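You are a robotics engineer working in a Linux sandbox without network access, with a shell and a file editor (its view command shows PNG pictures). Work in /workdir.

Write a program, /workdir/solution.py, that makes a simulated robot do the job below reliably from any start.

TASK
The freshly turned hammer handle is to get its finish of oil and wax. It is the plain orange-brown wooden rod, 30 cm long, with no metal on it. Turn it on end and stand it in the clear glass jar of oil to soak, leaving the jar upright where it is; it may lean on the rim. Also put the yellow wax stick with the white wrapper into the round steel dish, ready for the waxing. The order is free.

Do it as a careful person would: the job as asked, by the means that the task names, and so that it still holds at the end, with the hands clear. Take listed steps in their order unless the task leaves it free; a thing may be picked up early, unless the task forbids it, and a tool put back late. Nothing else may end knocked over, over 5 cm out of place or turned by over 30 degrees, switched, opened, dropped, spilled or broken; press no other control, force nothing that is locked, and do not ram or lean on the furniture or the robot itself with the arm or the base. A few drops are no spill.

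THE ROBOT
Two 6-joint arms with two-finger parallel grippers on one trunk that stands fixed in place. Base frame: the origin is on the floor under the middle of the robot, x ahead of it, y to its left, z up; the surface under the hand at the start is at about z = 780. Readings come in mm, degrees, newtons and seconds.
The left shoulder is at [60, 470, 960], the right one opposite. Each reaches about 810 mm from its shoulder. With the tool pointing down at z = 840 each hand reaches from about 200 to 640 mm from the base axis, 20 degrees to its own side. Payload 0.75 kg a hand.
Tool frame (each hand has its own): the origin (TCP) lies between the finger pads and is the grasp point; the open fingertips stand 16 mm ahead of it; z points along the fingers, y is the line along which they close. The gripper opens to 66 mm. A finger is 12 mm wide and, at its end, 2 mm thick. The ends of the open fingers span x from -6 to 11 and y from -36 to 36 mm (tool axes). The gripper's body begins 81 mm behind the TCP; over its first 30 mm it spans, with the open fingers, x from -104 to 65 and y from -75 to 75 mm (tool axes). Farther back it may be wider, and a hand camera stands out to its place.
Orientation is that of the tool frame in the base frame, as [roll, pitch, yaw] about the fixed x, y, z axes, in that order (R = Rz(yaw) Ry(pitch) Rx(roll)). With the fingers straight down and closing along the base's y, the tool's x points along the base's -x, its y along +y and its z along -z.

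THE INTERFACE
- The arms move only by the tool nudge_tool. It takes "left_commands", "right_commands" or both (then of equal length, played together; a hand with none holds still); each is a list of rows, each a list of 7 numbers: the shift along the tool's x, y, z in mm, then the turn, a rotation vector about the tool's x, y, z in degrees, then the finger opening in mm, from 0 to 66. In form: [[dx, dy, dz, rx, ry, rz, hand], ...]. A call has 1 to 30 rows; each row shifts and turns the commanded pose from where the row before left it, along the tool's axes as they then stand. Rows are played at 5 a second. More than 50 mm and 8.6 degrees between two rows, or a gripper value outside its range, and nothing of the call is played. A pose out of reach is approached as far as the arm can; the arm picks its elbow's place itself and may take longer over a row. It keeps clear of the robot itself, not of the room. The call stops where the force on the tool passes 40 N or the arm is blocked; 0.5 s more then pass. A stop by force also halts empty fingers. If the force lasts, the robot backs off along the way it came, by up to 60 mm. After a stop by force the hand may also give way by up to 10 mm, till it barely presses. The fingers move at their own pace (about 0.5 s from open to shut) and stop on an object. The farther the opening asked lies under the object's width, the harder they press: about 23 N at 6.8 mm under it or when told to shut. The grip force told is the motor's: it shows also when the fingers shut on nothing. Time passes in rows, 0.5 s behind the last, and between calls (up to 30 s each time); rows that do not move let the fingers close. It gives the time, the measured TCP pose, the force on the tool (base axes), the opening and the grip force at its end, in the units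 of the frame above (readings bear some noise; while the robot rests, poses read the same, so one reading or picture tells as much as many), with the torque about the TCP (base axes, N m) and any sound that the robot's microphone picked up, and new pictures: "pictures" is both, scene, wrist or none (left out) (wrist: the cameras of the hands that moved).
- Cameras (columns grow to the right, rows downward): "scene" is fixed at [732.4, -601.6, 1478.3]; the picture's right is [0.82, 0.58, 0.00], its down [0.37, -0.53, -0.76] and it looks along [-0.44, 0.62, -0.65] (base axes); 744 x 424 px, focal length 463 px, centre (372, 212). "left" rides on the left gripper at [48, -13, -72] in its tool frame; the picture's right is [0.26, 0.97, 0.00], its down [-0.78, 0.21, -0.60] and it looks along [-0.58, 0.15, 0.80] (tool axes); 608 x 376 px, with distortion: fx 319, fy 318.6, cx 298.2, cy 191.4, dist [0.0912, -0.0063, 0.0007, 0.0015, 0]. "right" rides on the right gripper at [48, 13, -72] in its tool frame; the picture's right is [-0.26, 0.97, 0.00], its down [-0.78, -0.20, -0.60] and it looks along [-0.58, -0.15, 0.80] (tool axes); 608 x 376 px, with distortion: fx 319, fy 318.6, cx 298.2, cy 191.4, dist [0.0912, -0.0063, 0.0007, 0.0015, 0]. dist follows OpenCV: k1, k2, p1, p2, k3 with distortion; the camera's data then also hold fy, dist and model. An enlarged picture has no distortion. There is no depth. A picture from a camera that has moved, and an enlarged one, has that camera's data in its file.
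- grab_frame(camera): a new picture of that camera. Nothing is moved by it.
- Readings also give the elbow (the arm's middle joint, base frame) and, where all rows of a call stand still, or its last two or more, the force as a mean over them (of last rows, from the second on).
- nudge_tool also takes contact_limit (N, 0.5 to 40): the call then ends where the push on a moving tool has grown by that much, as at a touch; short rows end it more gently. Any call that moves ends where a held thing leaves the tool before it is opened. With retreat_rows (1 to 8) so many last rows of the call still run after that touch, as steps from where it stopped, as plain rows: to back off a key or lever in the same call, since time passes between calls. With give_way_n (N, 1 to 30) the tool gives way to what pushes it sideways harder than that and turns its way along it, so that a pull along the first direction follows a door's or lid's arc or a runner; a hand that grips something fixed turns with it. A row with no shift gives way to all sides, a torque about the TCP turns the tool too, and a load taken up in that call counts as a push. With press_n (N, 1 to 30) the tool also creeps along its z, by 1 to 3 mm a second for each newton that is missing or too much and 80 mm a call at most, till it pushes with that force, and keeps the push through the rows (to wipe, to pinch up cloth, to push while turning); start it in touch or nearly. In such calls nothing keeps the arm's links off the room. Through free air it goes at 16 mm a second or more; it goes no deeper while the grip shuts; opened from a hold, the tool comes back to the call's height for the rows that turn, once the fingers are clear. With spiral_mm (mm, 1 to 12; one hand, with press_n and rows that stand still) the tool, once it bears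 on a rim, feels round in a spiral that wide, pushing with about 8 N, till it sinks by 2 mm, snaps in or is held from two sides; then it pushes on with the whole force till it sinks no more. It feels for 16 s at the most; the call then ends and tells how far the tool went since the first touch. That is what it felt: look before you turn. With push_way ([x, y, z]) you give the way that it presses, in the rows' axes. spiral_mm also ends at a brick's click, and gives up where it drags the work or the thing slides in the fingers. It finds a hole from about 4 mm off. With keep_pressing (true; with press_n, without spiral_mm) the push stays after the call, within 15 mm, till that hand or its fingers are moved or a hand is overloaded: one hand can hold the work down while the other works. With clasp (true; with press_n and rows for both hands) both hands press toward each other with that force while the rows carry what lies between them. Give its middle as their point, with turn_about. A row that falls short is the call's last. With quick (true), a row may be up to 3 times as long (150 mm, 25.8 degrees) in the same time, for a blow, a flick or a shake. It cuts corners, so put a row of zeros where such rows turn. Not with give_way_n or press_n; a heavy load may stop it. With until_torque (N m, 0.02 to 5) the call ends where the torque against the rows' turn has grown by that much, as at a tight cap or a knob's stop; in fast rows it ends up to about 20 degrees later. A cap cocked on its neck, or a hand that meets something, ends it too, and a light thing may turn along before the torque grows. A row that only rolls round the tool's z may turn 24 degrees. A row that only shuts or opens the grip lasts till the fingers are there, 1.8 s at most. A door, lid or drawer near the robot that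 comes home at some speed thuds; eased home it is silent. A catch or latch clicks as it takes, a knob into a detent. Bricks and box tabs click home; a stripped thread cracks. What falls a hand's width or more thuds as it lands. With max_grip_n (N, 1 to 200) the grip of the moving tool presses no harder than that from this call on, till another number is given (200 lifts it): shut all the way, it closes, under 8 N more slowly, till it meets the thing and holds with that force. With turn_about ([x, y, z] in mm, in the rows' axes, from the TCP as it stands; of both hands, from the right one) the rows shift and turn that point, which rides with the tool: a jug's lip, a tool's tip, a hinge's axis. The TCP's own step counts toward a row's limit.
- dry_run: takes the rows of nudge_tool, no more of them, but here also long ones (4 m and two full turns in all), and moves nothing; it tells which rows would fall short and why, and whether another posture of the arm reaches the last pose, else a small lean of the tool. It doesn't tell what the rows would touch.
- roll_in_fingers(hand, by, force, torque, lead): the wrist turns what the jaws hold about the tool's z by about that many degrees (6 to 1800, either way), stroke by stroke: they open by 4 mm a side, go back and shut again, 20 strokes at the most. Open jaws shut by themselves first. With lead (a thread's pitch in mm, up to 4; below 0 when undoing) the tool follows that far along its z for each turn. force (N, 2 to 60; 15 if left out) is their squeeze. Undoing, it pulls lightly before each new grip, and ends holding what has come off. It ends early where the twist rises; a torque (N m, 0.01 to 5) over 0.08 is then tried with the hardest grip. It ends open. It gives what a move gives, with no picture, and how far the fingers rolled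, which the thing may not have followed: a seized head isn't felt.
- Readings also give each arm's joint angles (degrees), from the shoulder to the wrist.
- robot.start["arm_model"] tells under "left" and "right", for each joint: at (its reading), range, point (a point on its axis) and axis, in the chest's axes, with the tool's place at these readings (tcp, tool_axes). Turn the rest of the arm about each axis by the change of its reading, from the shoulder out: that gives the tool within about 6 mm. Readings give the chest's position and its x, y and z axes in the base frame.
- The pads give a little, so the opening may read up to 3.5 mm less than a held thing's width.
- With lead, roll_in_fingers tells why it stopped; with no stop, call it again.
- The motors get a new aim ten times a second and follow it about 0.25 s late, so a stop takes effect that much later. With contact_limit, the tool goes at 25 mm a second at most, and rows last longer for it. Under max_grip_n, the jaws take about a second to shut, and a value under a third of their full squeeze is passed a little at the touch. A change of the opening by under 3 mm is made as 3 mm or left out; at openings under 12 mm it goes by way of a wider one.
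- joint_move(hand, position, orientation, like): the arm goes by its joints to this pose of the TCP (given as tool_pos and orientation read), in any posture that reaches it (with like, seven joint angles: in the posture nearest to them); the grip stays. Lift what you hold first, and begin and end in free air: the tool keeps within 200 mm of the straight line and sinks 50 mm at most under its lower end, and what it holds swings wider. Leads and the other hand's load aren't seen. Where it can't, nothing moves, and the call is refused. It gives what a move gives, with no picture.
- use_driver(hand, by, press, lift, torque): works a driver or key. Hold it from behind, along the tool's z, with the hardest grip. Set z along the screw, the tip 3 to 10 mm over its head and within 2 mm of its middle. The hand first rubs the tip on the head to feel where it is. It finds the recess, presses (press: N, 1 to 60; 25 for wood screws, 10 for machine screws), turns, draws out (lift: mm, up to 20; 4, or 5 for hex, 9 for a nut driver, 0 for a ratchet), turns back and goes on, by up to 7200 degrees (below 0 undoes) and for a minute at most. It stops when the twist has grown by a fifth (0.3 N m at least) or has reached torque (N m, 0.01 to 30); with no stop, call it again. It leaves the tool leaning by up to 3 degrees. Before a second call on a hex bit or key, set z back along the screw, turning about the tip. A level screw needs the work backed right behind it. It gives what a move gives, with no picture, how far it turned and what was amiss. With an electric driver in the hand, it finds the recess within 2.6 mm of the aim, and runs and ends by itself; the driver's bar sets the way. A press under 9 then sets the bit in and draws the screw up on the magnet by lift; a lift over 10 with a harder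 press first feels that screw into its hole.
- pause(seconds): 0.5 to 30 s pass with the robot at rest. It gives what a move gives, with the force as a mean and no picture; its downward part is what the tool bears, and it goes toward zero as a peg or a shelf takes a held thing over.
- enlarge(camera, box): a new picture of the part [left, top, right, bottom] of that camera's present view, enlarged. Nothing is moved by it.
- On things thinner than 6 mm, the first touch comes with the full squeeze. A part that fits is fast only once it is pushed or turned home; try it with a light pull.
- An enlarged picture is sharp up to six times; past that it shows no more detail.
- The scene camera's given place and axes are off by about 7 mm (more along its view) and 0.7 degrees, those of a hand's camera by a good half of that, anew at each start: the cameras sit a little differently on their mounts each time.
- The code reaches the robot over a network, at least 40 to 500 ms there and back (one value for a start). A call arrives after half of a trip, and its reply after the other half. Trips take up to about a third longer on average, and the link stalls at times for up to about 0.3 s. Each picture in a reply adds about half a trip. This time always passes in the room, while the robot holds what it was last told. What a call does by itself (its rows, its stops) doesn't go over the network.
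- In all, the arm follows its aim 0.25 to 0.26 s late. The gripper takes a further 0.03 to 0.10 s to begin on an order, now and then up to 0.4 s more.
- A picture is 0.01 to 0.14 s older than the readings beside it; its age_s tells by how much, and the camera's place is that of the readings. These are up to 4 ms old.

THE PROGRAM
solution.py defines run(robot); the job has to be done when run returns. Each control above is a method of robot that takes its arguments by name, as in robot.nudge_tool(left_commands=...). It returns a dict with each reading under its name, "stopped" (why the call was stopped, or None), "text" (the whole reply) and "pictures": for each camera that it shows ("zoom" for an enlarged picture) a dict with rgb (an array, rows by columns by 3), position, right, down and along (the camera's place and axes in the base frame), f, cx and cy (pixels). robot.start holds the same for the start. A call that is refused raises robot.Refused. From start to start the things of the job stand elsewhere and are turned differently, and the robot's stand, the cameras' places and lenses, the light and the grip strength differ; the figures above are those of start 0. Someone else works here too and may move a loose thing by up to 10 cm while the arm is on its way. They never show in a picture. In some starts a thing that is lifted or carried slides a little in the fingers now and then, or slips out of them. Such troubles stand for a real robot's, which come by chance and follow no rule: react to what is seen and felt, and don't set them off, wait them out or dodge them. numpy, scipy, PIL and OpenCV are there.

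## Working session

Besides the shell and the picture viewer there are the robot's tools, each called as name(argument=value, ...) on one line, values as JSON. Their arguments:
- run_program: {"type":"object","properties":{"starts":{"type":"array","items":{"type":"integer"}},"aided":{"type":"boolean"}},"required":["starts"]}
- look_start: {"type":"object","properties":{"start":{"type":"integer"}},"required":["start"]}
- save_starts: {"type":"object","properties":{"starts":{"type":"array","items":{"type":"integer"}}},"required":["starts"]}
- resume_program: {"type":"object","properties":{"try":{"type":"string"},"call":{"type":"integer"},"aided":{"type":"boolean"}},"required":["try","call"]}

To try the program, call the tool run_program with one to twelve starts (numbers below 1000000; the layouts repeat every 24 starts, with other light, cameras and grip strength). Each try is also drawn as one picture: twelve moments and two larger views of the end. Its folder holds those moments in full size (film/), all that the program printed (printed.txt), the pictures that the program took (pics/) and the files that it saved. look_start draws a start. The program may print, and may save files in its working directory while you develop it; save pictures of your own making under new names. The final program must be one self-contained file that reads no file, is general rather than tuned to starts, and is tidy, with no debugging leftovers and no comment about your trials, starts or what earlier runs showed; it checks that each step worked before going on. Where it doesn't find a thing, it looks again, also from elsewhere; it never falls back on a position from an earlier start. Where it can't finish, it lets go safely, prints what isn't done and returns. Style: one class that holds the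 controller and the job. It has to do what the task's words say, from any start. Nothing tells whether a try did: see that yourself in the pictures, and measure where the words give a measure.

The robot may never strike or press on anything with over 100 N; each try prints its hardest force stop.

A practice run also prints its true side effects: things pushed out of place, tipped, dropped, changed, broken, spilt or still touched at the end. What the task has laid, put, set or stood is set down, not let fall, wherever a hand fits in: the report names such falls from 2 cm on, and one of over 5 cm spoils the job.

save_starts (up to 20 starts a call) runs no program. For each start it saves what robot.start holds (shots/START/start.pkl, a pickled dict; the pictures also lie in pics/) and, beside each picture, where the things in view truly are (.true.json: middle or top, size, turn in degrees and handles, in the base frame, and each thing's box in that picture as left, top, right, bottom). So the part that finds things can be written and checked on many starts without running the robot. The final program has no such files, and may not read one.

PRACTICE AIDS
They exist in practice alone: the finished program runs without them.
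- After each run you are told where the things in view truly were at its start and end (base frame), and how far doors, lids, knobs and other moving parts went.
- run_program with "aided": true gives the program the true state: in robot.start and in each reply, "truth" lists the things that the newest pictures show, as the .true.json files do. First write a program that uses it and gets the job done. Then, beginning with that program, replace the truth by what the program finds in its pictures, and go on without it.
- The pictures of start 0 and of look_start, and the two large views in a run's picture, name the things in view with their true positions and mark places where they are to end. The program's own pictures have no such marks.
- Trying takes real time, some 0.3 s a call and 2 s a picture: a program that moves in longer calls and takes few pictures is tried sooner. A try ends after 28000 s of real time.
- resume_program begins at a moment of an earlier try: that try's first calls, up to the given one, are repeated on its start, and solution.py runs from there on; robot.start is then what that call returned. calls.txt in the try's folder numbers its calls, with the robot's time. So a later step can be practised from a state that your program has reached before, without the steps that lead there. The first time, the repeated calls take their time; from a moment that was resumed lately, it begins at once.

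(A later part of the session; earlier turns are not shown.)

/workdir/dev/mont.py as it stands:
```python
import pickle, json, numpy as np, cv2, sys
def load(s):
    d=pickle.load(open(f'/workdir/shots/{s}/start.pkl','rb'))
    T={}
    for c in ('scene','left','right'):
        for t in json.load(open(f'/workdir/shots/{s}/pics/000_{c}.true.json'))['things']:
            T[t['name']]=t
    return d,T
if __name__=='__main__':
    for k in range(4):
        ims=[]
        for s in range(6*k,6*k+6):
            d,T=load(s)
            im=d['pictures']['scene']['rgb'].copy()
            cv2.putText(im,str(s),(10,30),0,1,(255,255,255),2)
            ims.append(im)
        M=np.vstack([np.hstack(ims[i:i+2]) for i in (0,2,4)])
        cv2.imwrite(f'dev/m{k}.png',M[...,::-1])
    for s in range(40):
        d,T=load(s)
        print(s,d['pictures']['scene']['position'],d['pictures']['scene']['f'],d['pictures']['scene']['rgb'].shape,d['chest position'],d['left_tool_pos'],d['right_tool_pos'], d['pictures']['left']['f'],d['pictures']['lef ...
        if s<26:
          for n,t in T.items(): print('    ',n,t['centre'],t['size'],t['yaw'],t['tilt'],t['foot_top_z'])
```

View /workdir/dev/m0.png

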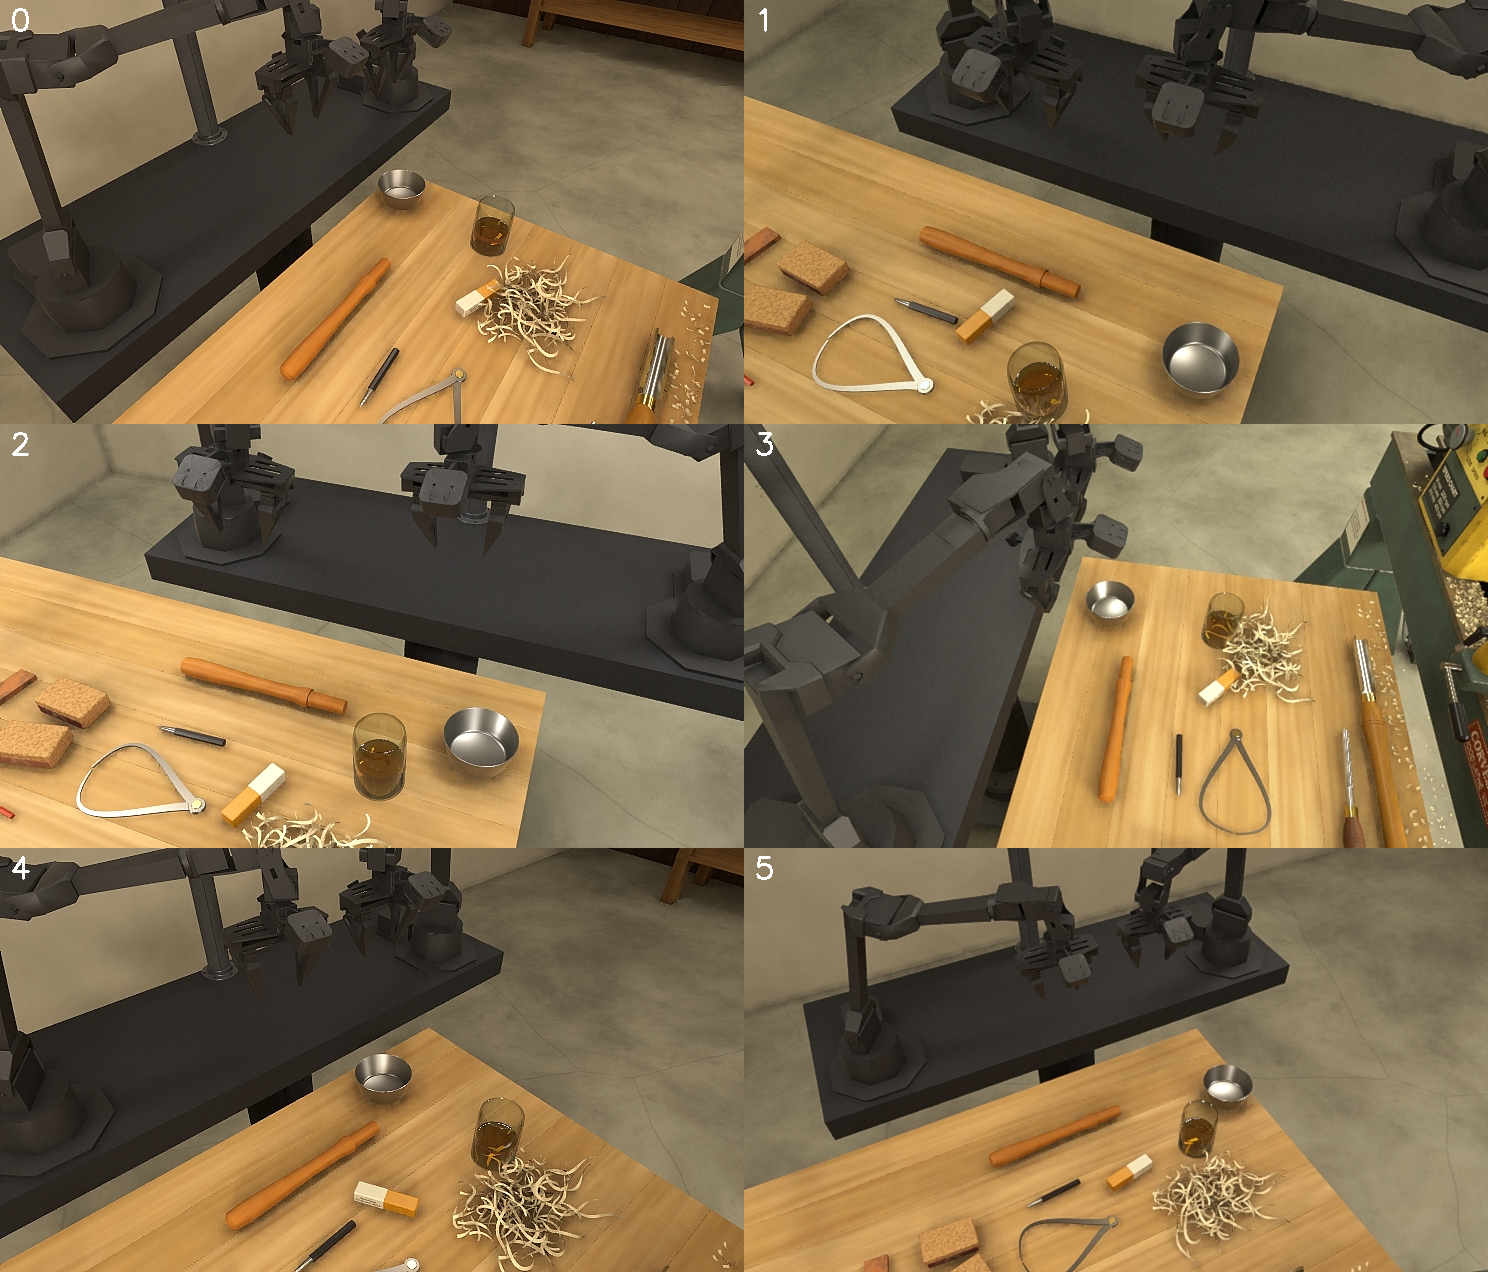

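View /workdir/dev/m1.png

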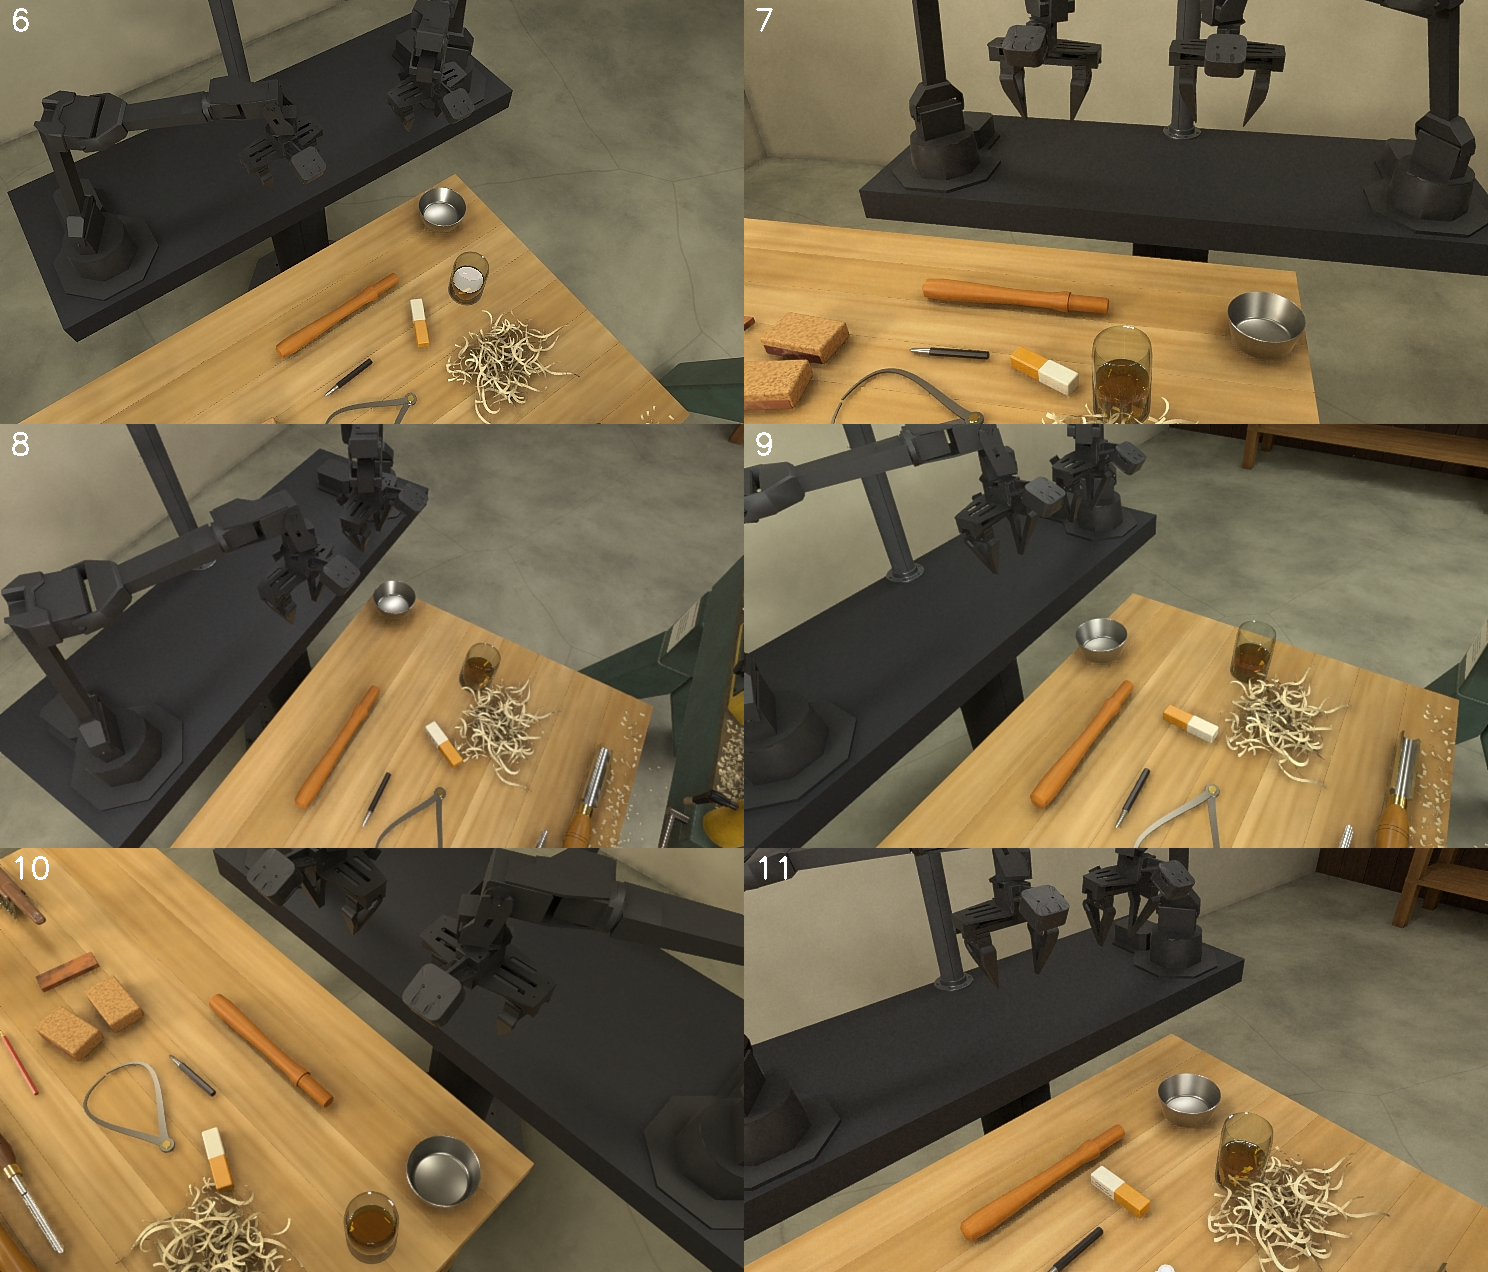

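```bash
cd /workdir; cat > dev/t.py <<'E'
from mont import *
for s in range(40):
    d,T=load(s)
    p=d['pictures']
    print(s,p['scene']['position'],p['scene']['f'],d['left_tool_pos'],d['right_tool_pos'], p['left']['f'],p['right']['f'],p['left']['rgb'].shape, d['chest position'])
    print('     ',' | '.join(f"{n[:6]} {T[n]['centre']} {T[n]['yaw']:.0f}" for n in ['hammer handle','jar of finishing oil','wax stick','steel oil dish'] if n in T))
names={}
for s in range(40):
    d,T=load(s)
    for n,t in T.items(): names.setdefault(n,[]).append(t)
for n,v in names.items(): print(n,len(v),v[0], set(tuple(t.get('size',())) for t in v))
E
cd dev; python3 t.py
```

```text
0 [ 732.4 -601.6 1478.3] 463.3 [270.3, 106.5, 1075.9] [259.7, -129.2, 1103.5] 319.0 319.0 (376, 608, 3) [-0.0, 0.1, 960.0]
      hammer [393.0, -220.0, 796.0] 0 | jar of [532.0, 104.0, 835.0] 59 | wax st [580.0, -40.0, 791.0] 70 | steel  [297.0, 132.0, 803.0] -40
1 [ 842.9  207.1 1578.8] 582.5 [283.8, 59.2, 1075.3] [315.4, -160.9, 1077.0] 319.0 319.0 (376, 608, 3) [0.1, 0.0, 960.0]
      hammer [393.0, -220.0, 796.0] 0 | jar of [568.0, -36.0, 835.0] 113 | wax st [489.0, -180.0, 791.0] -15 | steel  [431.0, 149.0, 803.0] -83
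2 [ 963.4  186.  1504.1] 579.5 [284.2, 59.5, 1075.3] [352.1, -224.8, 1077.1] 319.0 319.0 (376, 608, 3) [-0.0, -0.1, 959.9]
      hammer [393.0, -220.0, 796.0] 0 | jar of [491.0, 25.0, 835.0] 100 | wax st [581.0, -130.0, 791.0] -17 | steel  [396.0, 149.0, 803.0] 10
3 [ 447.8 -566.4 1617.3] 470.3 [273.2, 97.2, 1076.0] [272.6, -98.5, 1075.7] 319.0 319.0 (376, 608, 3) [-0.0, -0.1, 960.1]
      hammer [393.0, -170.0, 796.0] 0 | jar of [577.0, 80.0, 835.0] -138 | wax st [584.0, -53.0, 791.0] 49 | steel  [330.0, 113.0, 803.0] -9
4 [ 873.4 -439.3 1500.7] 525.2 [275.1, 93.5, 1075.7] [269.8, -106.9, 1076.6] 319.0 319.0 (376, 608, 3) [-0.1, -0.2, 960.1]
      hammer [393.0, -170.0, 796.0] 0 | jar of [565.0, 97.0, 835.0] 2 | wax st [516.0, -106.0, 791.0] 31 | steel  [315.0, 65.0, 803.0] -110
5 [1111.4 -374.1 1810.1] 582.5 [263.8, 120.6, 1076.7] [275.6, -90.5, 1076.2] 319.0 319.0 (376, 608, 3) [-0.0, 0.2, 960.0]
      hammer [393.0, -170.0, 796.0] 0 | jar of [539.0, 87.0, 835.0] -160 | wax st [543.0, -73.0, 791.0] -80 | steel  [450.0, 222.0, 803.0] 72
6 [ 909.8 -362.5 1940.9] 582.5 [311.7, 168.3, 1097.9] [269.2, -107.3, 1075.9] 319.0 319.0 (376, 608, 3) [-0.1, -0.0, 959.9]
      hammer [443.0, -120.0, 796.0] 0 | jar of [547.0, 140.0, 835.0] -125 | wax st [554.0, 9.0, 791.0] -28 | steel  [363.0, 217.0, 803.0] 46
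7 [1076.7   56.  1385. ] 582.5 [281.7, 69.9, 1074.7] [310.5, -170.5, 1076.9] 319.0 319.0 (376, 608, 3) [0.1, -0.1, 959.8]
      hammer [393.0, -220.0, 796.0] 0 | jar of [568.0, -20.0, 835.0] 154 | wax st [531.0, -134.0, 791.0] -112 | steel  [408.0, 165.0, 803.0] 173
8 [ 633.  -482.  1680.2] 432.1 [272.3, 99.3, 1075.4] [261.0, -125.1, 1076.3] 319.0 319.0 (376, 608, 3) [-0.0, 0.0, 960.0]
      hammer [393.0, -220.0, 796.0] 0 | jar of [574.0, 76.0, 835.0] 132 | wax st [581.0, -108.0, 791.0] -27 | steel  [301.0, 169.0, 803.0] -1
9 [ 777.2 -611.  1485.8] 491.0 [274.0, 95.4, 1075.2] [265.9, -115.2, 1076.7] 319.0 319.0 (376, 608, 3) [0.1, 0.1, 960.0]
      hammer [443.0, -170.0, 796.0] 0 | jar of [627.0, 145.0, 835.0] -152 | wax st [582.0, -45.0, 791.0] 177 | steel  [330.0, 55.0, 803.0] -12
10 [ 642.3  338.3 1655.7] 582.5 [260.8, 127.6, 1076.5] [270.4, -105.8, 1076.0] 319.0 319.0 (376, 608, 3) [-0.1, 0.1, 960.0]
      hammer [393.0, -170.0, 796.0] 0 | jar of [492.0, 182.0, 835.0] -155 | wax st [578.0, -69.0, 791.0] 66 | steel  [354.0, 194.0, 803.0] -128
11 [ 874.1 -464.7 1428.7] 532.3 [277.2, 84.5, 1075.2] [267.8, -110.8, 1076.4] 319.0 319.0 (376, 608, 3) [-0.1, -0.1, 960.2]
      hammer [393.0, -170.0, 796.0] 0 | jar of [585.0, 51.0, 835.0] 84 | wax st [484.0, -107.0, 791.0] 5 | steel  [425.0, 112.0, 803.0] 55
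12 [1031.1  -92.  1540. ] 468.7 [274.2, 95.2, 1076.2] [271.8, -101.1, 1076.0] 319.0 319.0 (376, 608, 3) [-0.1, 0.0, 959.8]
      hammer [393.0, -170.0, 796.0] 0 | jar of [513.0, 13.0, 835.0] 100 | wax st [640.0, -104.0, 791.0] 7 | steel  [382.0, 209.0, 803.0] -28
13 [ 661.4 -541.3 1633.3] 488.5 [279.0, 79.9, 1075.0] [306.7, -177.1, 1076.5] 319.0 319.0 (376, 608, 3) [0.1, -0.0, 960.0]
      hammer [393.0, -270.0, 796.0] 0 | jar of [630.0, -21.0, 835.0] 161 | wax st [606.0, -133.0, 791.0] 48 | steel  [452.0, 104.0, 803.0] 118
14 [ 891.8 -292.1 1548.3] 573.2 [308.6, 174.2, 1076.9] [279.1, -78.9, 1075.9] 319.0 319.0 (376, 608, 3) [-0.0, -0.1, 959.9]
      hammer [393.0, -170.0, 796.0] 0 | jar of [537.0, 80.0, 835.0] -165 | wax st [491.0, -49.0, 791.0] -39 | steel  [479.0, 226.0, 803.0] 65
15 [ 761.8 -282.  1637.7] 490.0 [340.7, 242.2, 1077.0] [284.7, -54.1, 1074.8] 319.0 319.0 (376, 608, 3) [-0.1, 0.1, 960.0]
      hammer [393.0, -120.0, 796.0] 0 | jar of [536.0, 225.0, 835.0] 14 | wax st [484.0, 3.0, 791.0] -75 | steel  [306.0, 159.0, 803.0] -13
16 [ 818.9 -600.7 1399.1] 470.8 [277.5, 84.5, 1075.3] [298.1, -192.2, 1140.9] 319.0 319.0 (376, 608, 3) [0.0, -0.1, 960.0]
      hammer [393.0, -220.0, 796.0] 0 | jar of [517.0, 138.0, 835.0] -140 | wax st [537.0, -172.0, 791.0] 5 | steel  [360.0, 65.0, 803.0] 108
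17 [ 725.9 -477.  1574.8] 480.3 [274.9, 93.4, 1076.4] [272.9, -100.1, 1096.5] 319.0 319.0 (376, 608, 3) [0.2, 0.0, 960.0]
      hammer [393.0, -170.0, 796.0] 0 | jar of [622.0, 52.0, 835.0] 178 | wax st [519.0, -89.0, 791.0] 167 | steel  [412.0, 168.0, 803.0] 94
18 [ 956.5 -279.5 1454.5] 546.1 [311.7, 169.0, 1129.0] [268.8, -108.7, 1076.5] 319.0 319.0 (376, 608, 3) [0.0, 0.1, 960.1]
      hammer [393.0, -120.0, 796.0] 0 | jar of [584.0, 78.0, 835.0] 26 | wax st [506.0, -69.0, 791.0] 29 | steel  [457.0, 219.0, 803.0] 103
19 [1009.6 -357.  1844.3] 582.5 [300.0, 189.1, 1133.7] [269.3, -107.7, 1097.0] 319.0 319.0 (376, 608, 3) [-0.1, 0.2, 960.1]
      hammer [393.0, -120.0, 796.0] 0 | jar of [524.0, 106.0, 835.0] -173 | wax st [528.0, 23.0, 791.0] -14 | steel  [338.0, 211.0, 803.0] -70
20 [ 808.9 -487.5 1464.4] 523.5 [312.1, 169.3, 1116.1] [273.0, -97.8, 1076.7] 319.0 319.0 (376, 608, 3) [-0.0, 0.0, 960.1]
      hammer [393.0, -120.0, 796.0] 0 | jar of [593.0, 148.0, 835.0] -46 | wax st [573.0, -20.0, 791.0] 66 | steel  [366.0, 170.0, 803.0] 110
21 [1166.1  319.9 1791.1] 582.5 [271.1, 103.4, 1076.1] [268.1, -110.2, 1124.3] 319.0 319.0 (376, 608, 3) [-0.1, -0.0, 959.9]
      hammer [393.0, -170.0, 796.0] 0 | jar of [615.0, 16.0, 835.0] -159 | wax st [517.0, -11.0, 791.0] -118 | steel  [333.0, 189.0, 803.0] -2
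22 [ 797.3 -488.6 1517.5] 486.5 [282.1, 67.8, 1074.8] [309.8, -172.0, 1076.1] 319.0 319.0 (376, 608, 3) [0.1, 0.2, 960.1]
      hammer [393.0, -220.0, 796.0] 0 | jar of [498.0, 91.0, 835.0] -80 | wax st [525.0, -147.0, 791.0] -171 | steel  [356.0, 60.0, 803.0] -129
23 [ 585.5  471.8 1625.2] 582.5 [275.0, 93.0, 1075.6] [267.9, -111.3, 1076.4] 319.0 319.0 (376, 608, 3) [-0.2, 0.1, 960.1]
      hammer [393.0, -220.0, 796.0] 0 | jar of [604.0, 17.0, 835.0] -55 | wax st [519.0, -95.0, 791.0] -35 | steel  [298.0, 174.0, 803.0] 31
24 [1014.   525.2 1720.2] 582.5 [275.2, 93.6, 1100.3] [316.4, -159.4, 1076.7] 319.0 319.0 (376, 608, 3) [0.1, 0.1, 960.1]
      hammer [393.0, -220.0, 796.0] 0 | jar of [532.0, 104.0, 835.0] 59 | wax st [580.0, -40.0, 791.0] 70 | steel  [297.0, 132.0, 803.0] -40
25 [ 814.4  426.9 1429.3] 582.5 [273.6, 97.0, 1076.1] [351.1, -227.6, 1076.9] 319.0 319.0 (376, 608, 3) [0.1, -0.1, 959.9]
      hammer [393.0, -220.0, 796.0] 0 | jar of [568.0, -36.0, 835.0] 113 | wax st [489.0, -180.0, 791.0] -15 | steel  [431.0, 149.0, 803.0] -83
26 [ 630.3 -679.8 1485.6] 470.0 [267.6, 112.3, 1120.3] [306.3, -176.4, 1076.2] 319.0 319.0 (376, 608, 3) [0.0, 0.2, 960.0]
      hammer [393.0, -220.0, 796.0] 0 | jar of [491.0, 25.0, 835.0] 100 | wax st [581.0, -130.0, 791.0] -17 | steel  [396.0, 149.0, 803.0] 10
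27 [ 664.4 -470.7 1615.7] 469.5 [269.0, 109.1, 1076.1] [262.7, -122.6, 1111.3] 319.0 319.0 (376, 608, 3) [0.1, -0.1, 960.0]
      hammer [393.0, -170.0, 796.0] 0 | jar of [577.0, 80.0, 835.0] -138 | wax st [584.0, -53.0, 791.0] 49 | steel  [330.0, 113.0, 803.0] -9
28 [ 524.9 -647.8 1563.2] 478.0 [271.9, 101.8, 1075.6] [263.3, -122.0, 1077.1] 319.0 319.0 (376, 608, 3) [-0.1, 0.3, 960.0]
      hammer [393.0, -170.0, 796.0] 0 | jar of [565.0, 97.0, 835.0] 2 | wax st [516.0, -106.0, 791.0] 31 | steel  [315.0, 65.0, 803.0] -110
29 [1059.6  -94.5 1404.1] 553.0 [268.4, 110.2, 1076.6] [267.5, -112.5, 1076.7] 319.0 319.0 (376, 608, 3) [0.0, -0.0, 960.1]
      hammer [393.0, -170.0, 796.0] 0 | jar of [539.0, 87.0, 835.0] -160 | wax st [543.0, -73.0, 791.0] -80 | steel  [450.0, 222.0, 803.0] 72
30 [ 774.1 -506.4 1448.5] 472.3 [300.6, 187.9, 1130.8] [277.7, -83.7, 1075.3] 319.0 319.0 (376, 608, 3) [-0.1, 0.0, 960.1]
      hammer [443.0, -120.0, 796.0] 0 | jar of [547.0, 140.0, 835.0] -125 | wax st [554.0, 9.0, 791.0] -28 | steel  [363.0, 217.0, 803.0] 46
31 [ 672.5  384.7 1597.6] 580.7 [277.3, 86.0, 1075.6] [299.9, -188.9, 1135.7] 319.0 319.0 (376, 608, 3) [-0.1, -0.2, 960.1]
      hammer [393.0, -220.0, 796.0] 0 | jar of [568.0, -20.0, 835.0] 154 | wax st [531.0, -134.0, 791.0] -112 | steel  [408.0, 165.0, 803.0] 173
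32 [ 748.8  341.  1613.3] 582.5 [278.3, 82.2, 1108.8] [266.0, -114.2, 1075.7] 319.0 319.0 (376, 608, 3) [-0.1, 0.1, 960.1]
      hammer [393.0, -220.0, 796.0] 0 | jar of [574.0, 76.0, 835.0] 132 | wax st [581.0, -108.0, 791.0] -27 | steel  [301.0, 169.0, 803.0] -1
33 [ 891.   -79.3 1659.4] 478.5 [277.1, 86.6, 1075.2] [267.5, -111.9, 1105.2] 319.0 319.0 (376, 608, 3) [0.1, -0.0, 960.2]
      hammer [443.0, -170.0, 796.0] 0 | jar of [627.0, 145.0, 835.0] -152 | wax st [582.0, -45.0, 791.0] 177 | steel  [330.0, 55.0, 803.0] -12
34 [ 736.2 -484.5 1535.6] 469.5 [266.1, 116.7, 1076.2] [264.0, -120.7, 1076.5] 319.0 319.0 (376, 608, 3) [0.1, -0.0, 959.9]
      hammer [393.0, -170.0, 796.0] 0 | jar of [492.0, 182.0, 835.0] -155 | wax st [578.0, -69.0, 791.0] 66 | steel  [354.0, 194.0, 803.0] -128
35 [ 654.6  330.8 1594.8] 582.5 [269.9, 106.2, 1075.6] [261.3, -125.5, 1076.8] 319.0 319.0 (376, 608, 3) [-0.1, 0.1, 959.9]
      hammer [393.0, -170.0, 796.0] 0 | jar of [585.0, 51.0, 835.0] 84 | wax st [484.0, -107.0, 791.0] 5 | steel  [425.0, 112.0, 803.0] 55
36 [ 484.7 -543.5 1633.6] 447.3 [262.0, 126.0, 1076.7] [260.7, -127.2, 1111.8] 319.0 319.0 (376, 608, 3) [0.1, 0.0, 959.9]
      hammer [393.0, -170.0, 796.0] 0 | jar of [513.0, 13.0, 835.0] 101 | wax st [640.0, -104.0, 791.0] 7 | steel  [382.0, 209.0, 803.0] -28
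37 [ 830.2  389.6 1449.1] 582.5 [277.5, 85.7, 1075.3] [376.6, -273.7, 1076.2] 319.0 319.0 (376, 608, 3) [-0.1, 0.1, 960.1]
      hammer [393.0, -270.0, 796.0] 0 | jar of [630.0, -21.0, 835.0] 161 | wax st [606.0, -133.0, 791.0] 48 | steel  [452.0, 104.0, 803.0] 118
38 [ 783.7  413.3 1549.9] 582.5 [270.9, 105.3, 1076.3] [275.3, -91.0, 1075.9] 319.0 319.0 (376, 608, 3) [0.1, -0.1, 959.9]
      hammer [393.0, -170.0, 796.0] 0 | jar of [537.0, 80.0, 835.0] -165 | wax st [491.0, -49.0, 791.0] -39 | steel  [479.0, 226.0, 803.0] 65
39 [ 948.2 -235.  1479.1] 557.6 [343.3, 239.0, 1076.6] [281.4, -70.7, 1075.6] 319.0 319.0 (376, 608, 3) [0.1, -0.0, 960.1]
      hammer [393.0, -120.0, 796.0] 0 | jar of [536.0, 225.0, 835.0] 14 | wax st [484.0, 3.0, 791.0] -75 | steel  [306.0, 159.0, 803.0] -14
hammer handle 40 {'name': 'hammer handle', 'centre': [393.0, -220.0, 796.0], 'size': [34.0, 34.0, 300.0], 'yaw': 0.0, 'tilt': 90, 'foot_top_z': [774.0, 818.0], 'box': [140, 98, 370, 161]} {(34.0, 34.0, 300.0)}
jar of finishing oil 40 {'name': 'jar of finishing oil', 'centre': [532.0, 104.0, 835.0], 'size': [74.0, 74.0, 110.0], 'yaw': 59.0, 'tilt': 0, 'foot_top_z': [780.0, 890.0]} {(74.0, 74.0, 110.0)}
wax stick 40 {'name': 'wax stick', 'centre': [580.0, -40.0, 791.0], 'size': [100.0, 25.0, 22.0], 'yaw': 70.0, 'tilt': 0, 'foot_top_z': [780.0, 802.0], 'box': [359, 201, 427, 228]} {(100.0, 25.0, 22.0)}
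steel oil dish 40 {'name': 'steel oil dish', 'centre': [297.0, 132.0, 803.0], 'size': [110.0, 107.0, 46.0], 'yaw': -40.0, 'tilt': 0, 'foot_top_z': [780.0, 826.0], 'box': [523, -15, 632, 48]} {(110.0, 107.0, 46.0)}
centre punch 39 {'name': 'centre punch', 'centre': [517.0, -278.0, 786.0], 'size': [116.0, 12.0, 12.0], 'yaw': -86.0, 'tilt': 23, 'foot_top_z': [778.0, 794.0], 'box': [206, 192, 275, 211]} {(116.0, 12.0, 12.0)}
caliper leg 20 {'name': 'caliper leg', 'centre': [596.0, -261.0, 784.0], 'handles': [[565.0, -330.0, 784.0]], 'moves': 'turns', 'axis': [0.0, 0.0, -1.0], 'pivot': [620.0, -200.0, 780.0], 'now': 0.0, 'shut_open': [0.0, 45.0], 'box': [227, 214, 348, 248]} {()}
outside calipers 3 {'name': 'outside calipers', 'centre': [645.0, -286.0, 781.0], 'size': [195.0, 75.0, 3.0], 'yaw': -90.0, 'tilt': 0, 'foot_top_z': [780.0, 783.0], 'box': [250, 199, 376, 242]} {(195.0, 75.0, 3.0)}
coarse sanding block 3 {'name': 'coarse sanding block', 'centre': [530.0, -490.0, 795.0], 'size': [100.0, 62.0, 30.0], 'yaw': -94.0, 'tilt': 0, 'foot_top_z': [780.0, 810.0], 'box': [114, 158, 194, 206]} {(100.0, 62.0, 30.0)}
```

View /workdir/dev/m2.png

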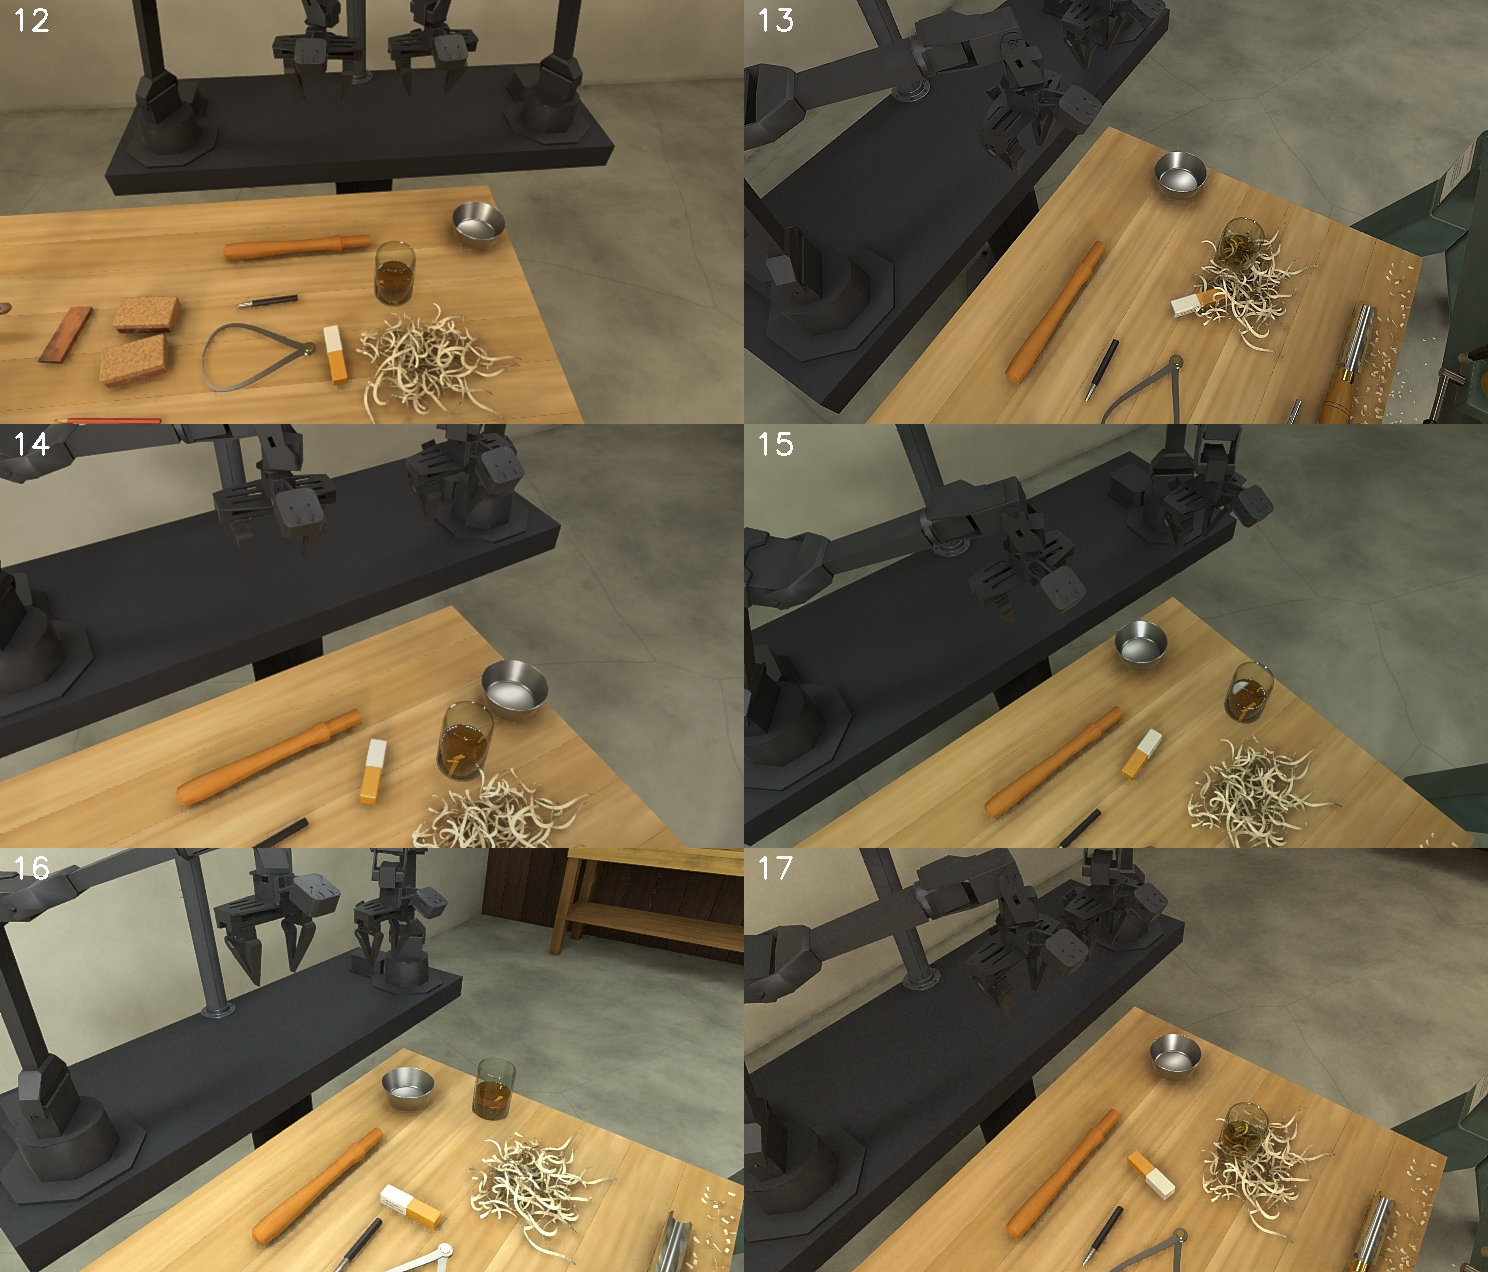

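View /workdir/dev/m3.png

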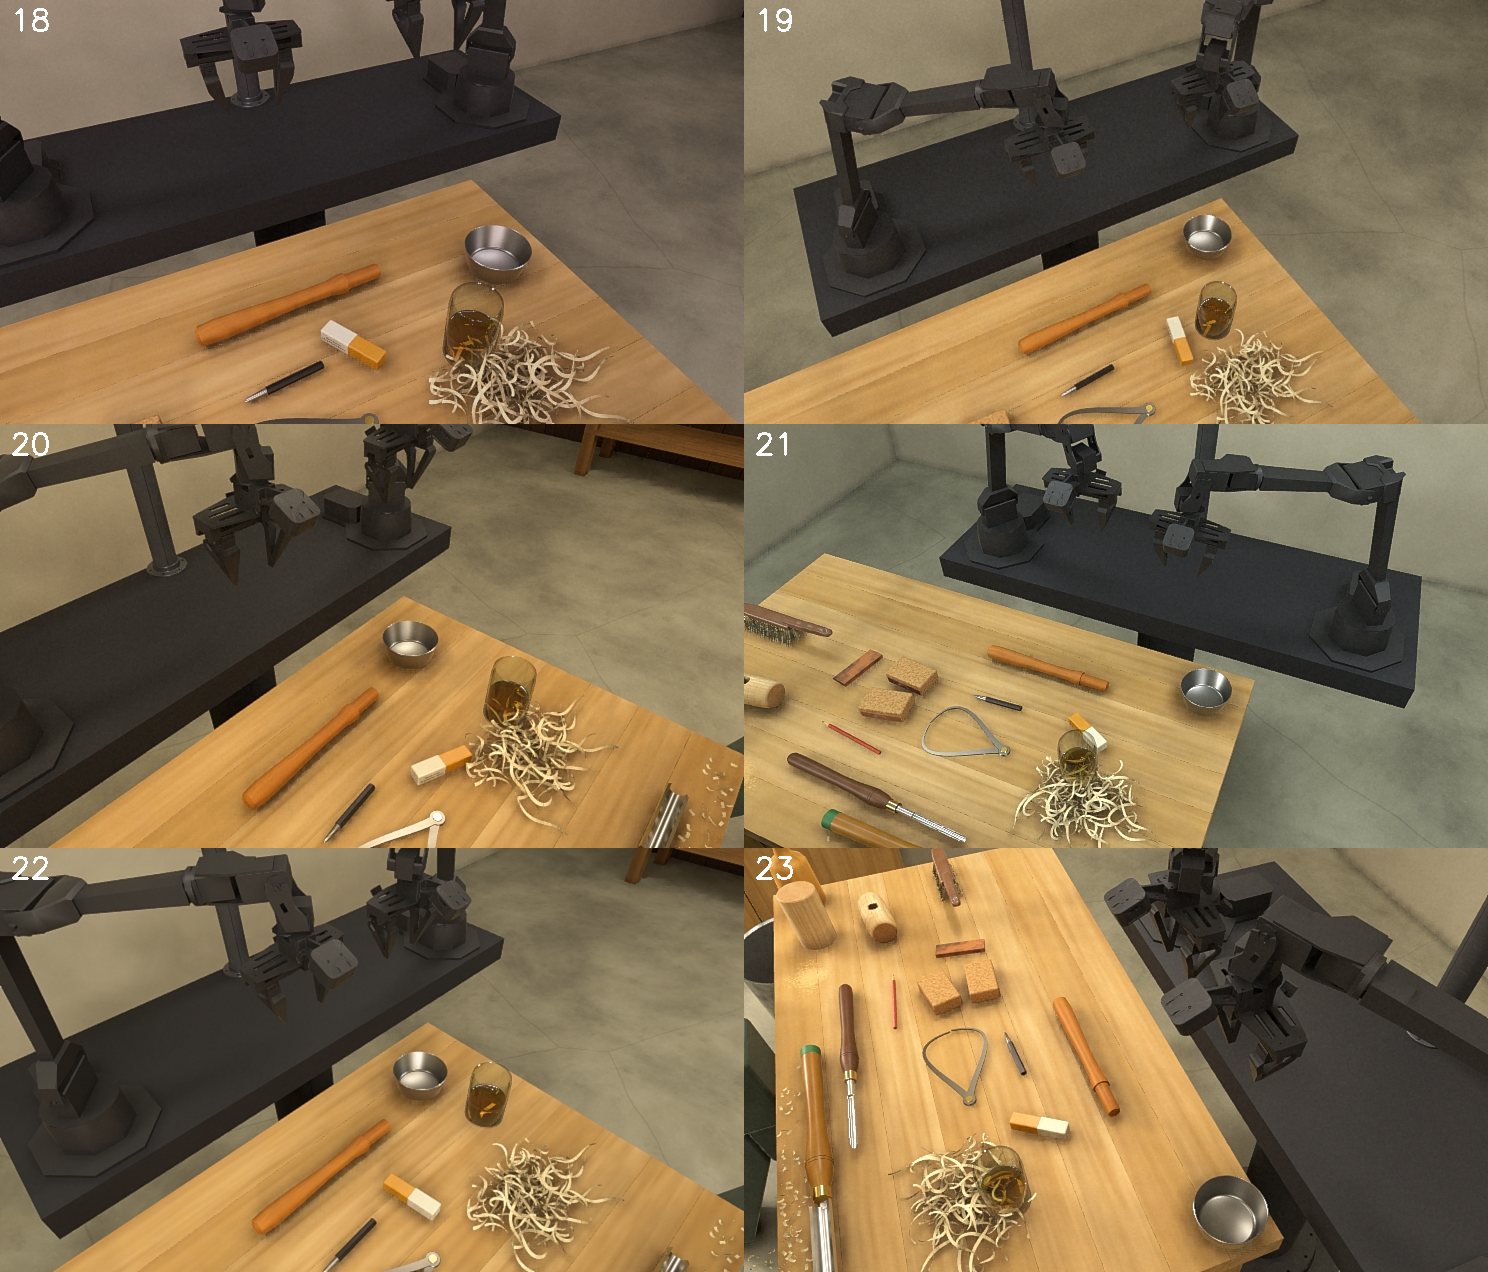

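```bash
cd /workdir; cat > solution.py <<'E'
import numpy as np, pickle
from scipy.spatial.transform import Rotation as Rot
def run(robot):
    log=[]
    s=robot.start
    T={t['name']:t for t in s['truth']} if isinstance(s['truth'],list) else None
    print(type(s['truth']), s['truth'])
    log.append(('start',s))
    def proj(p,X):
        d=np.array(X)-p['position']
        return np.array([p['cx']+p['f']*(d@p['right'])/(d@p['along']),p['cy']+p['f']*(d@p['down'])/(d@p['along'])])
    for n,w in (('hammer handle',90),('jar of finishing oil',60),('wax stick',60),('steel oil dish',60)):
        u=proj(s['pictures']['scene'],T[n]['centre'])
        r=robot.enlarge(camera='scene',box=[int(u[0]-w),int(u[1]-w*.7),int(u[0]+w),int(u[1]+w*.7)])
        print(r['text']); print({k:(v if k!='rgb' else v.shape) for k,v in r['pictures']['zoom'].items()}); print(r.keys())
        log.append((n,r))
    r=robot.enlarge(camera='left',box=[240,0,400,130]); log.append(('l',r)); print(r['text']);print({k:(v if k!='rgb' else v.shape) for k,v in r['pictures']['zoom'].items()})
    r=robot.enlarge(camera='right',box=[0,0,608,376]); log.append(('r',r)); print(r['text']);print({k:(v if k!='rgb' else v.shape) for k,v in r['pictures']['zoom'].items()})
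    for rows in ([[0,0,0,0,0,0,66]],[[0,0,0,0,0,0,66]],[[-25,-25,20,0,0,0,66]]*4,[[0,0,0,0,0,0,66]]*3,[[0,0,2,0,0,0,66]],[[0,0,2,0,0,0,66]],[[0,0,2,0,0,0,66]],[[0,0,-6,0,0,0,66]],[[0,0,0,0,0,-8,66]]*11,[[0,0,20,0,0,0,66]]*4):
        r=robot.nudge_tool(right_commands=rows,pictures='none')
        print(rows[0],len(rows),r['clock'],r['right_tool_pos'],r['right_orientation'],r['right_ft_force'],r['right_joint angles'],r['stopped'])
    r=robot.nudge_tool(right_commands=[[0,0,0,0,0,0,66]],pictures='both'); log.append(('m',r)); print(r['text'])
    r=robot.nudge_tool(right_commands=[[0,0,0,0,0,0,0]],pictures='wrist'); log.append(('m',r)); print(r['text'])
    r=robot.dry_run(right_commands=[[0,300,0,0,0,0,66],[0,0,0,0,90,0,66]]); print(r)
    pickle.dump(log,open('log.pkl','wb'))
E
```

```text
(no output)
```

run_program(starts=[0], aided=true)

```text
start 0: the program ran to its end; ended at 22 s after 19 calls; force stops 0; side effects: none; picture: runs/003_start0/film.png
truly, at the start (base frame, mm): hammer handle middle [393.0, -220.0, 796.0], turned 0.0 degrees; jar of finishing oil middle [532.0, 104.0, 835.0], turned 59.0 degrees; wax stick middle [580.0, -40.0, 791.0], turned 70.0 degrees; steel oil dish middle [297.0, 132.0, 803.0], turned -40.0 degrees; centre punch middle [517.0, -278.0, 786.0], turned -86.0 degrees
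truly, at the end (base frame, mm): hammer handle middle [393.0, -220.0, 796.0], turned 0.0 degrees; jar of finishing oil middle [532.0, 104.0, 835.0], turned 59.0 degrees; wax stick middle [580.0, -40.0, 791.0], turned 70.0 degrees; steel oil dish middle [297.0, 132.0, 803.0], turned -40.0 degrees; centre punch middle [517.0, -278.0, 786.0], turned -86.0 degrees; caliper leg middle [596.0, -261.0, 784.0], turned to 0.0 degrees (shut 0.0, open 45.0); outside calipers middle [645.0, -286.0, 781.0], turned -90.0 degrees; fine sanding block middle [620.0, -490.0, 795.0], turned -78.0 degrees
truly, parts that move: caliper leg turns from 0 (shut) to 45 (open) degrees: 0 at the start, 0 to 0 on the way, 0 at the end
mean force: [-0.27, 0.78, -0.45]
left_ft_torque: [-0.13, 0.01, -0.02]
left_finger_gap: 66.0
left_grasp_force: 0.1
left_joint angles: [60.0, 12.8, 0.0, 70.2, -0.1, 97.9, 59.8]
left_elbow: [122.1, 362.0, 1239.0]
right_tool_pos: [359.8, -229.8, 947.9]
right_orientation: [-179.8, 0.2, -92.0]
right_ft_force: [1.8, 1.3, 4.9]
right_mean force: [-0.19, -0.48, 4.04]
right_ft_torque: [-0.19, 0.34, 0.0]
right_finger_gap: 0.0
right_grasp_force: 18.6
right_joint angles: [38.7, 8.0, 0.0, 101.7, 0.0, 70.1, -49.3]
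right_elbow: [139.0, -407.0, 1249.0]
right joints allow a turn about the tool's z of: [220.0, -120.0]
chest position: [-0.0, 0.1, 960.0]
chest axes: [[1.0, 0.0, 0.0], [0.0, 1.0, 0.0], [0.0, 0.0, 1.0]]
{'stopped': None, 'text': 'right hand would fall short: row 2 (row 2: joint 5 at its end (1 is at the shoulder); short by 1.0 mm and 16.0 degrees; no clear posture reaches the last pose from here; it does with the tool turned by [21.0, -1.0, -21.0] degrees about the base axes)', 'right hand would fall short': 'row 2 (row 2: joint 5 at its end (1 is at the shoulder); short by 1.0 mm and 16.0 degrees; no clear posture reaches the last pose from here; it does with the tool turned by [21.0, -1.0, -21.0] degrees about the base axes)', 'truth': [{'name': 'hammer handle', 'centre': [393.0, -220.0, 796.0], 'size': [34.0, 34.0, 300.0], 'yaw': 0.0, 'tilt': 90, 'foot_top_z': [774.0, 818.0]}, {'name': 'jar of finishing oil', 'centre': [532.0, 104.0, 835.0], 'size': [74.0, 74.0, 110.0], 'yaw': 59.0, 'tilt': 0, 'foot_top_z': [780.0, 890.0]}, {'name': 'wax stick', 'centre': [580.0, -40.0, 791.0], 'size': [100.0, 25.0, 22.0], 'yaw': 70.0, 'tilt': 0, 'foot_top_z': [780.0, 802.0]}, {'name': 'steel oil dish', 'centre': [297.0, 132.0, 803.0], 'size': [110.0, 107.0, 46.0], 'yaw': -40.0, 'tilt': 0, 'foot_top_z': [780.0, 826.0]}, {'name': 'centre punch', 'centre': [517.0, -278.0, 786.0], 'size': [116.0, 12.0, 12.0], 'yaw': -86.0, 'tilt': 23, 'foot_top_z': [778.0, 794.0]}, {'name': 'caliper leg', 'centre': [596.0, -261.0, 784.0], 'handles': [[565.0, -330.0, 784.0]], 'moves': 'turns', 'axis': [0.0, 0.0, -1.0], 'pivot': [620.0, -200.0, 780.0], 'now': 0.0, 'shut_open': [0.0, 45.0]}, {'name': 'outside calipers', 'centre': [645.0, -286.0, 781.0], 'size': [195.0, 75.0, 3.0], 'yaw': -90.0, 'tilt': 0, 'foot_top_z':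 [780.0, 783.0]}, {'name': 'fine sanding block', 'centre': [620.0, -490.0, 795.0], 'size': [100.0, 62.0, 30.0], 'yaw': -78.0, 'tilt': 0, 'foot_top_z': [780.0, 810.0]}], 'pictures': {}}
```

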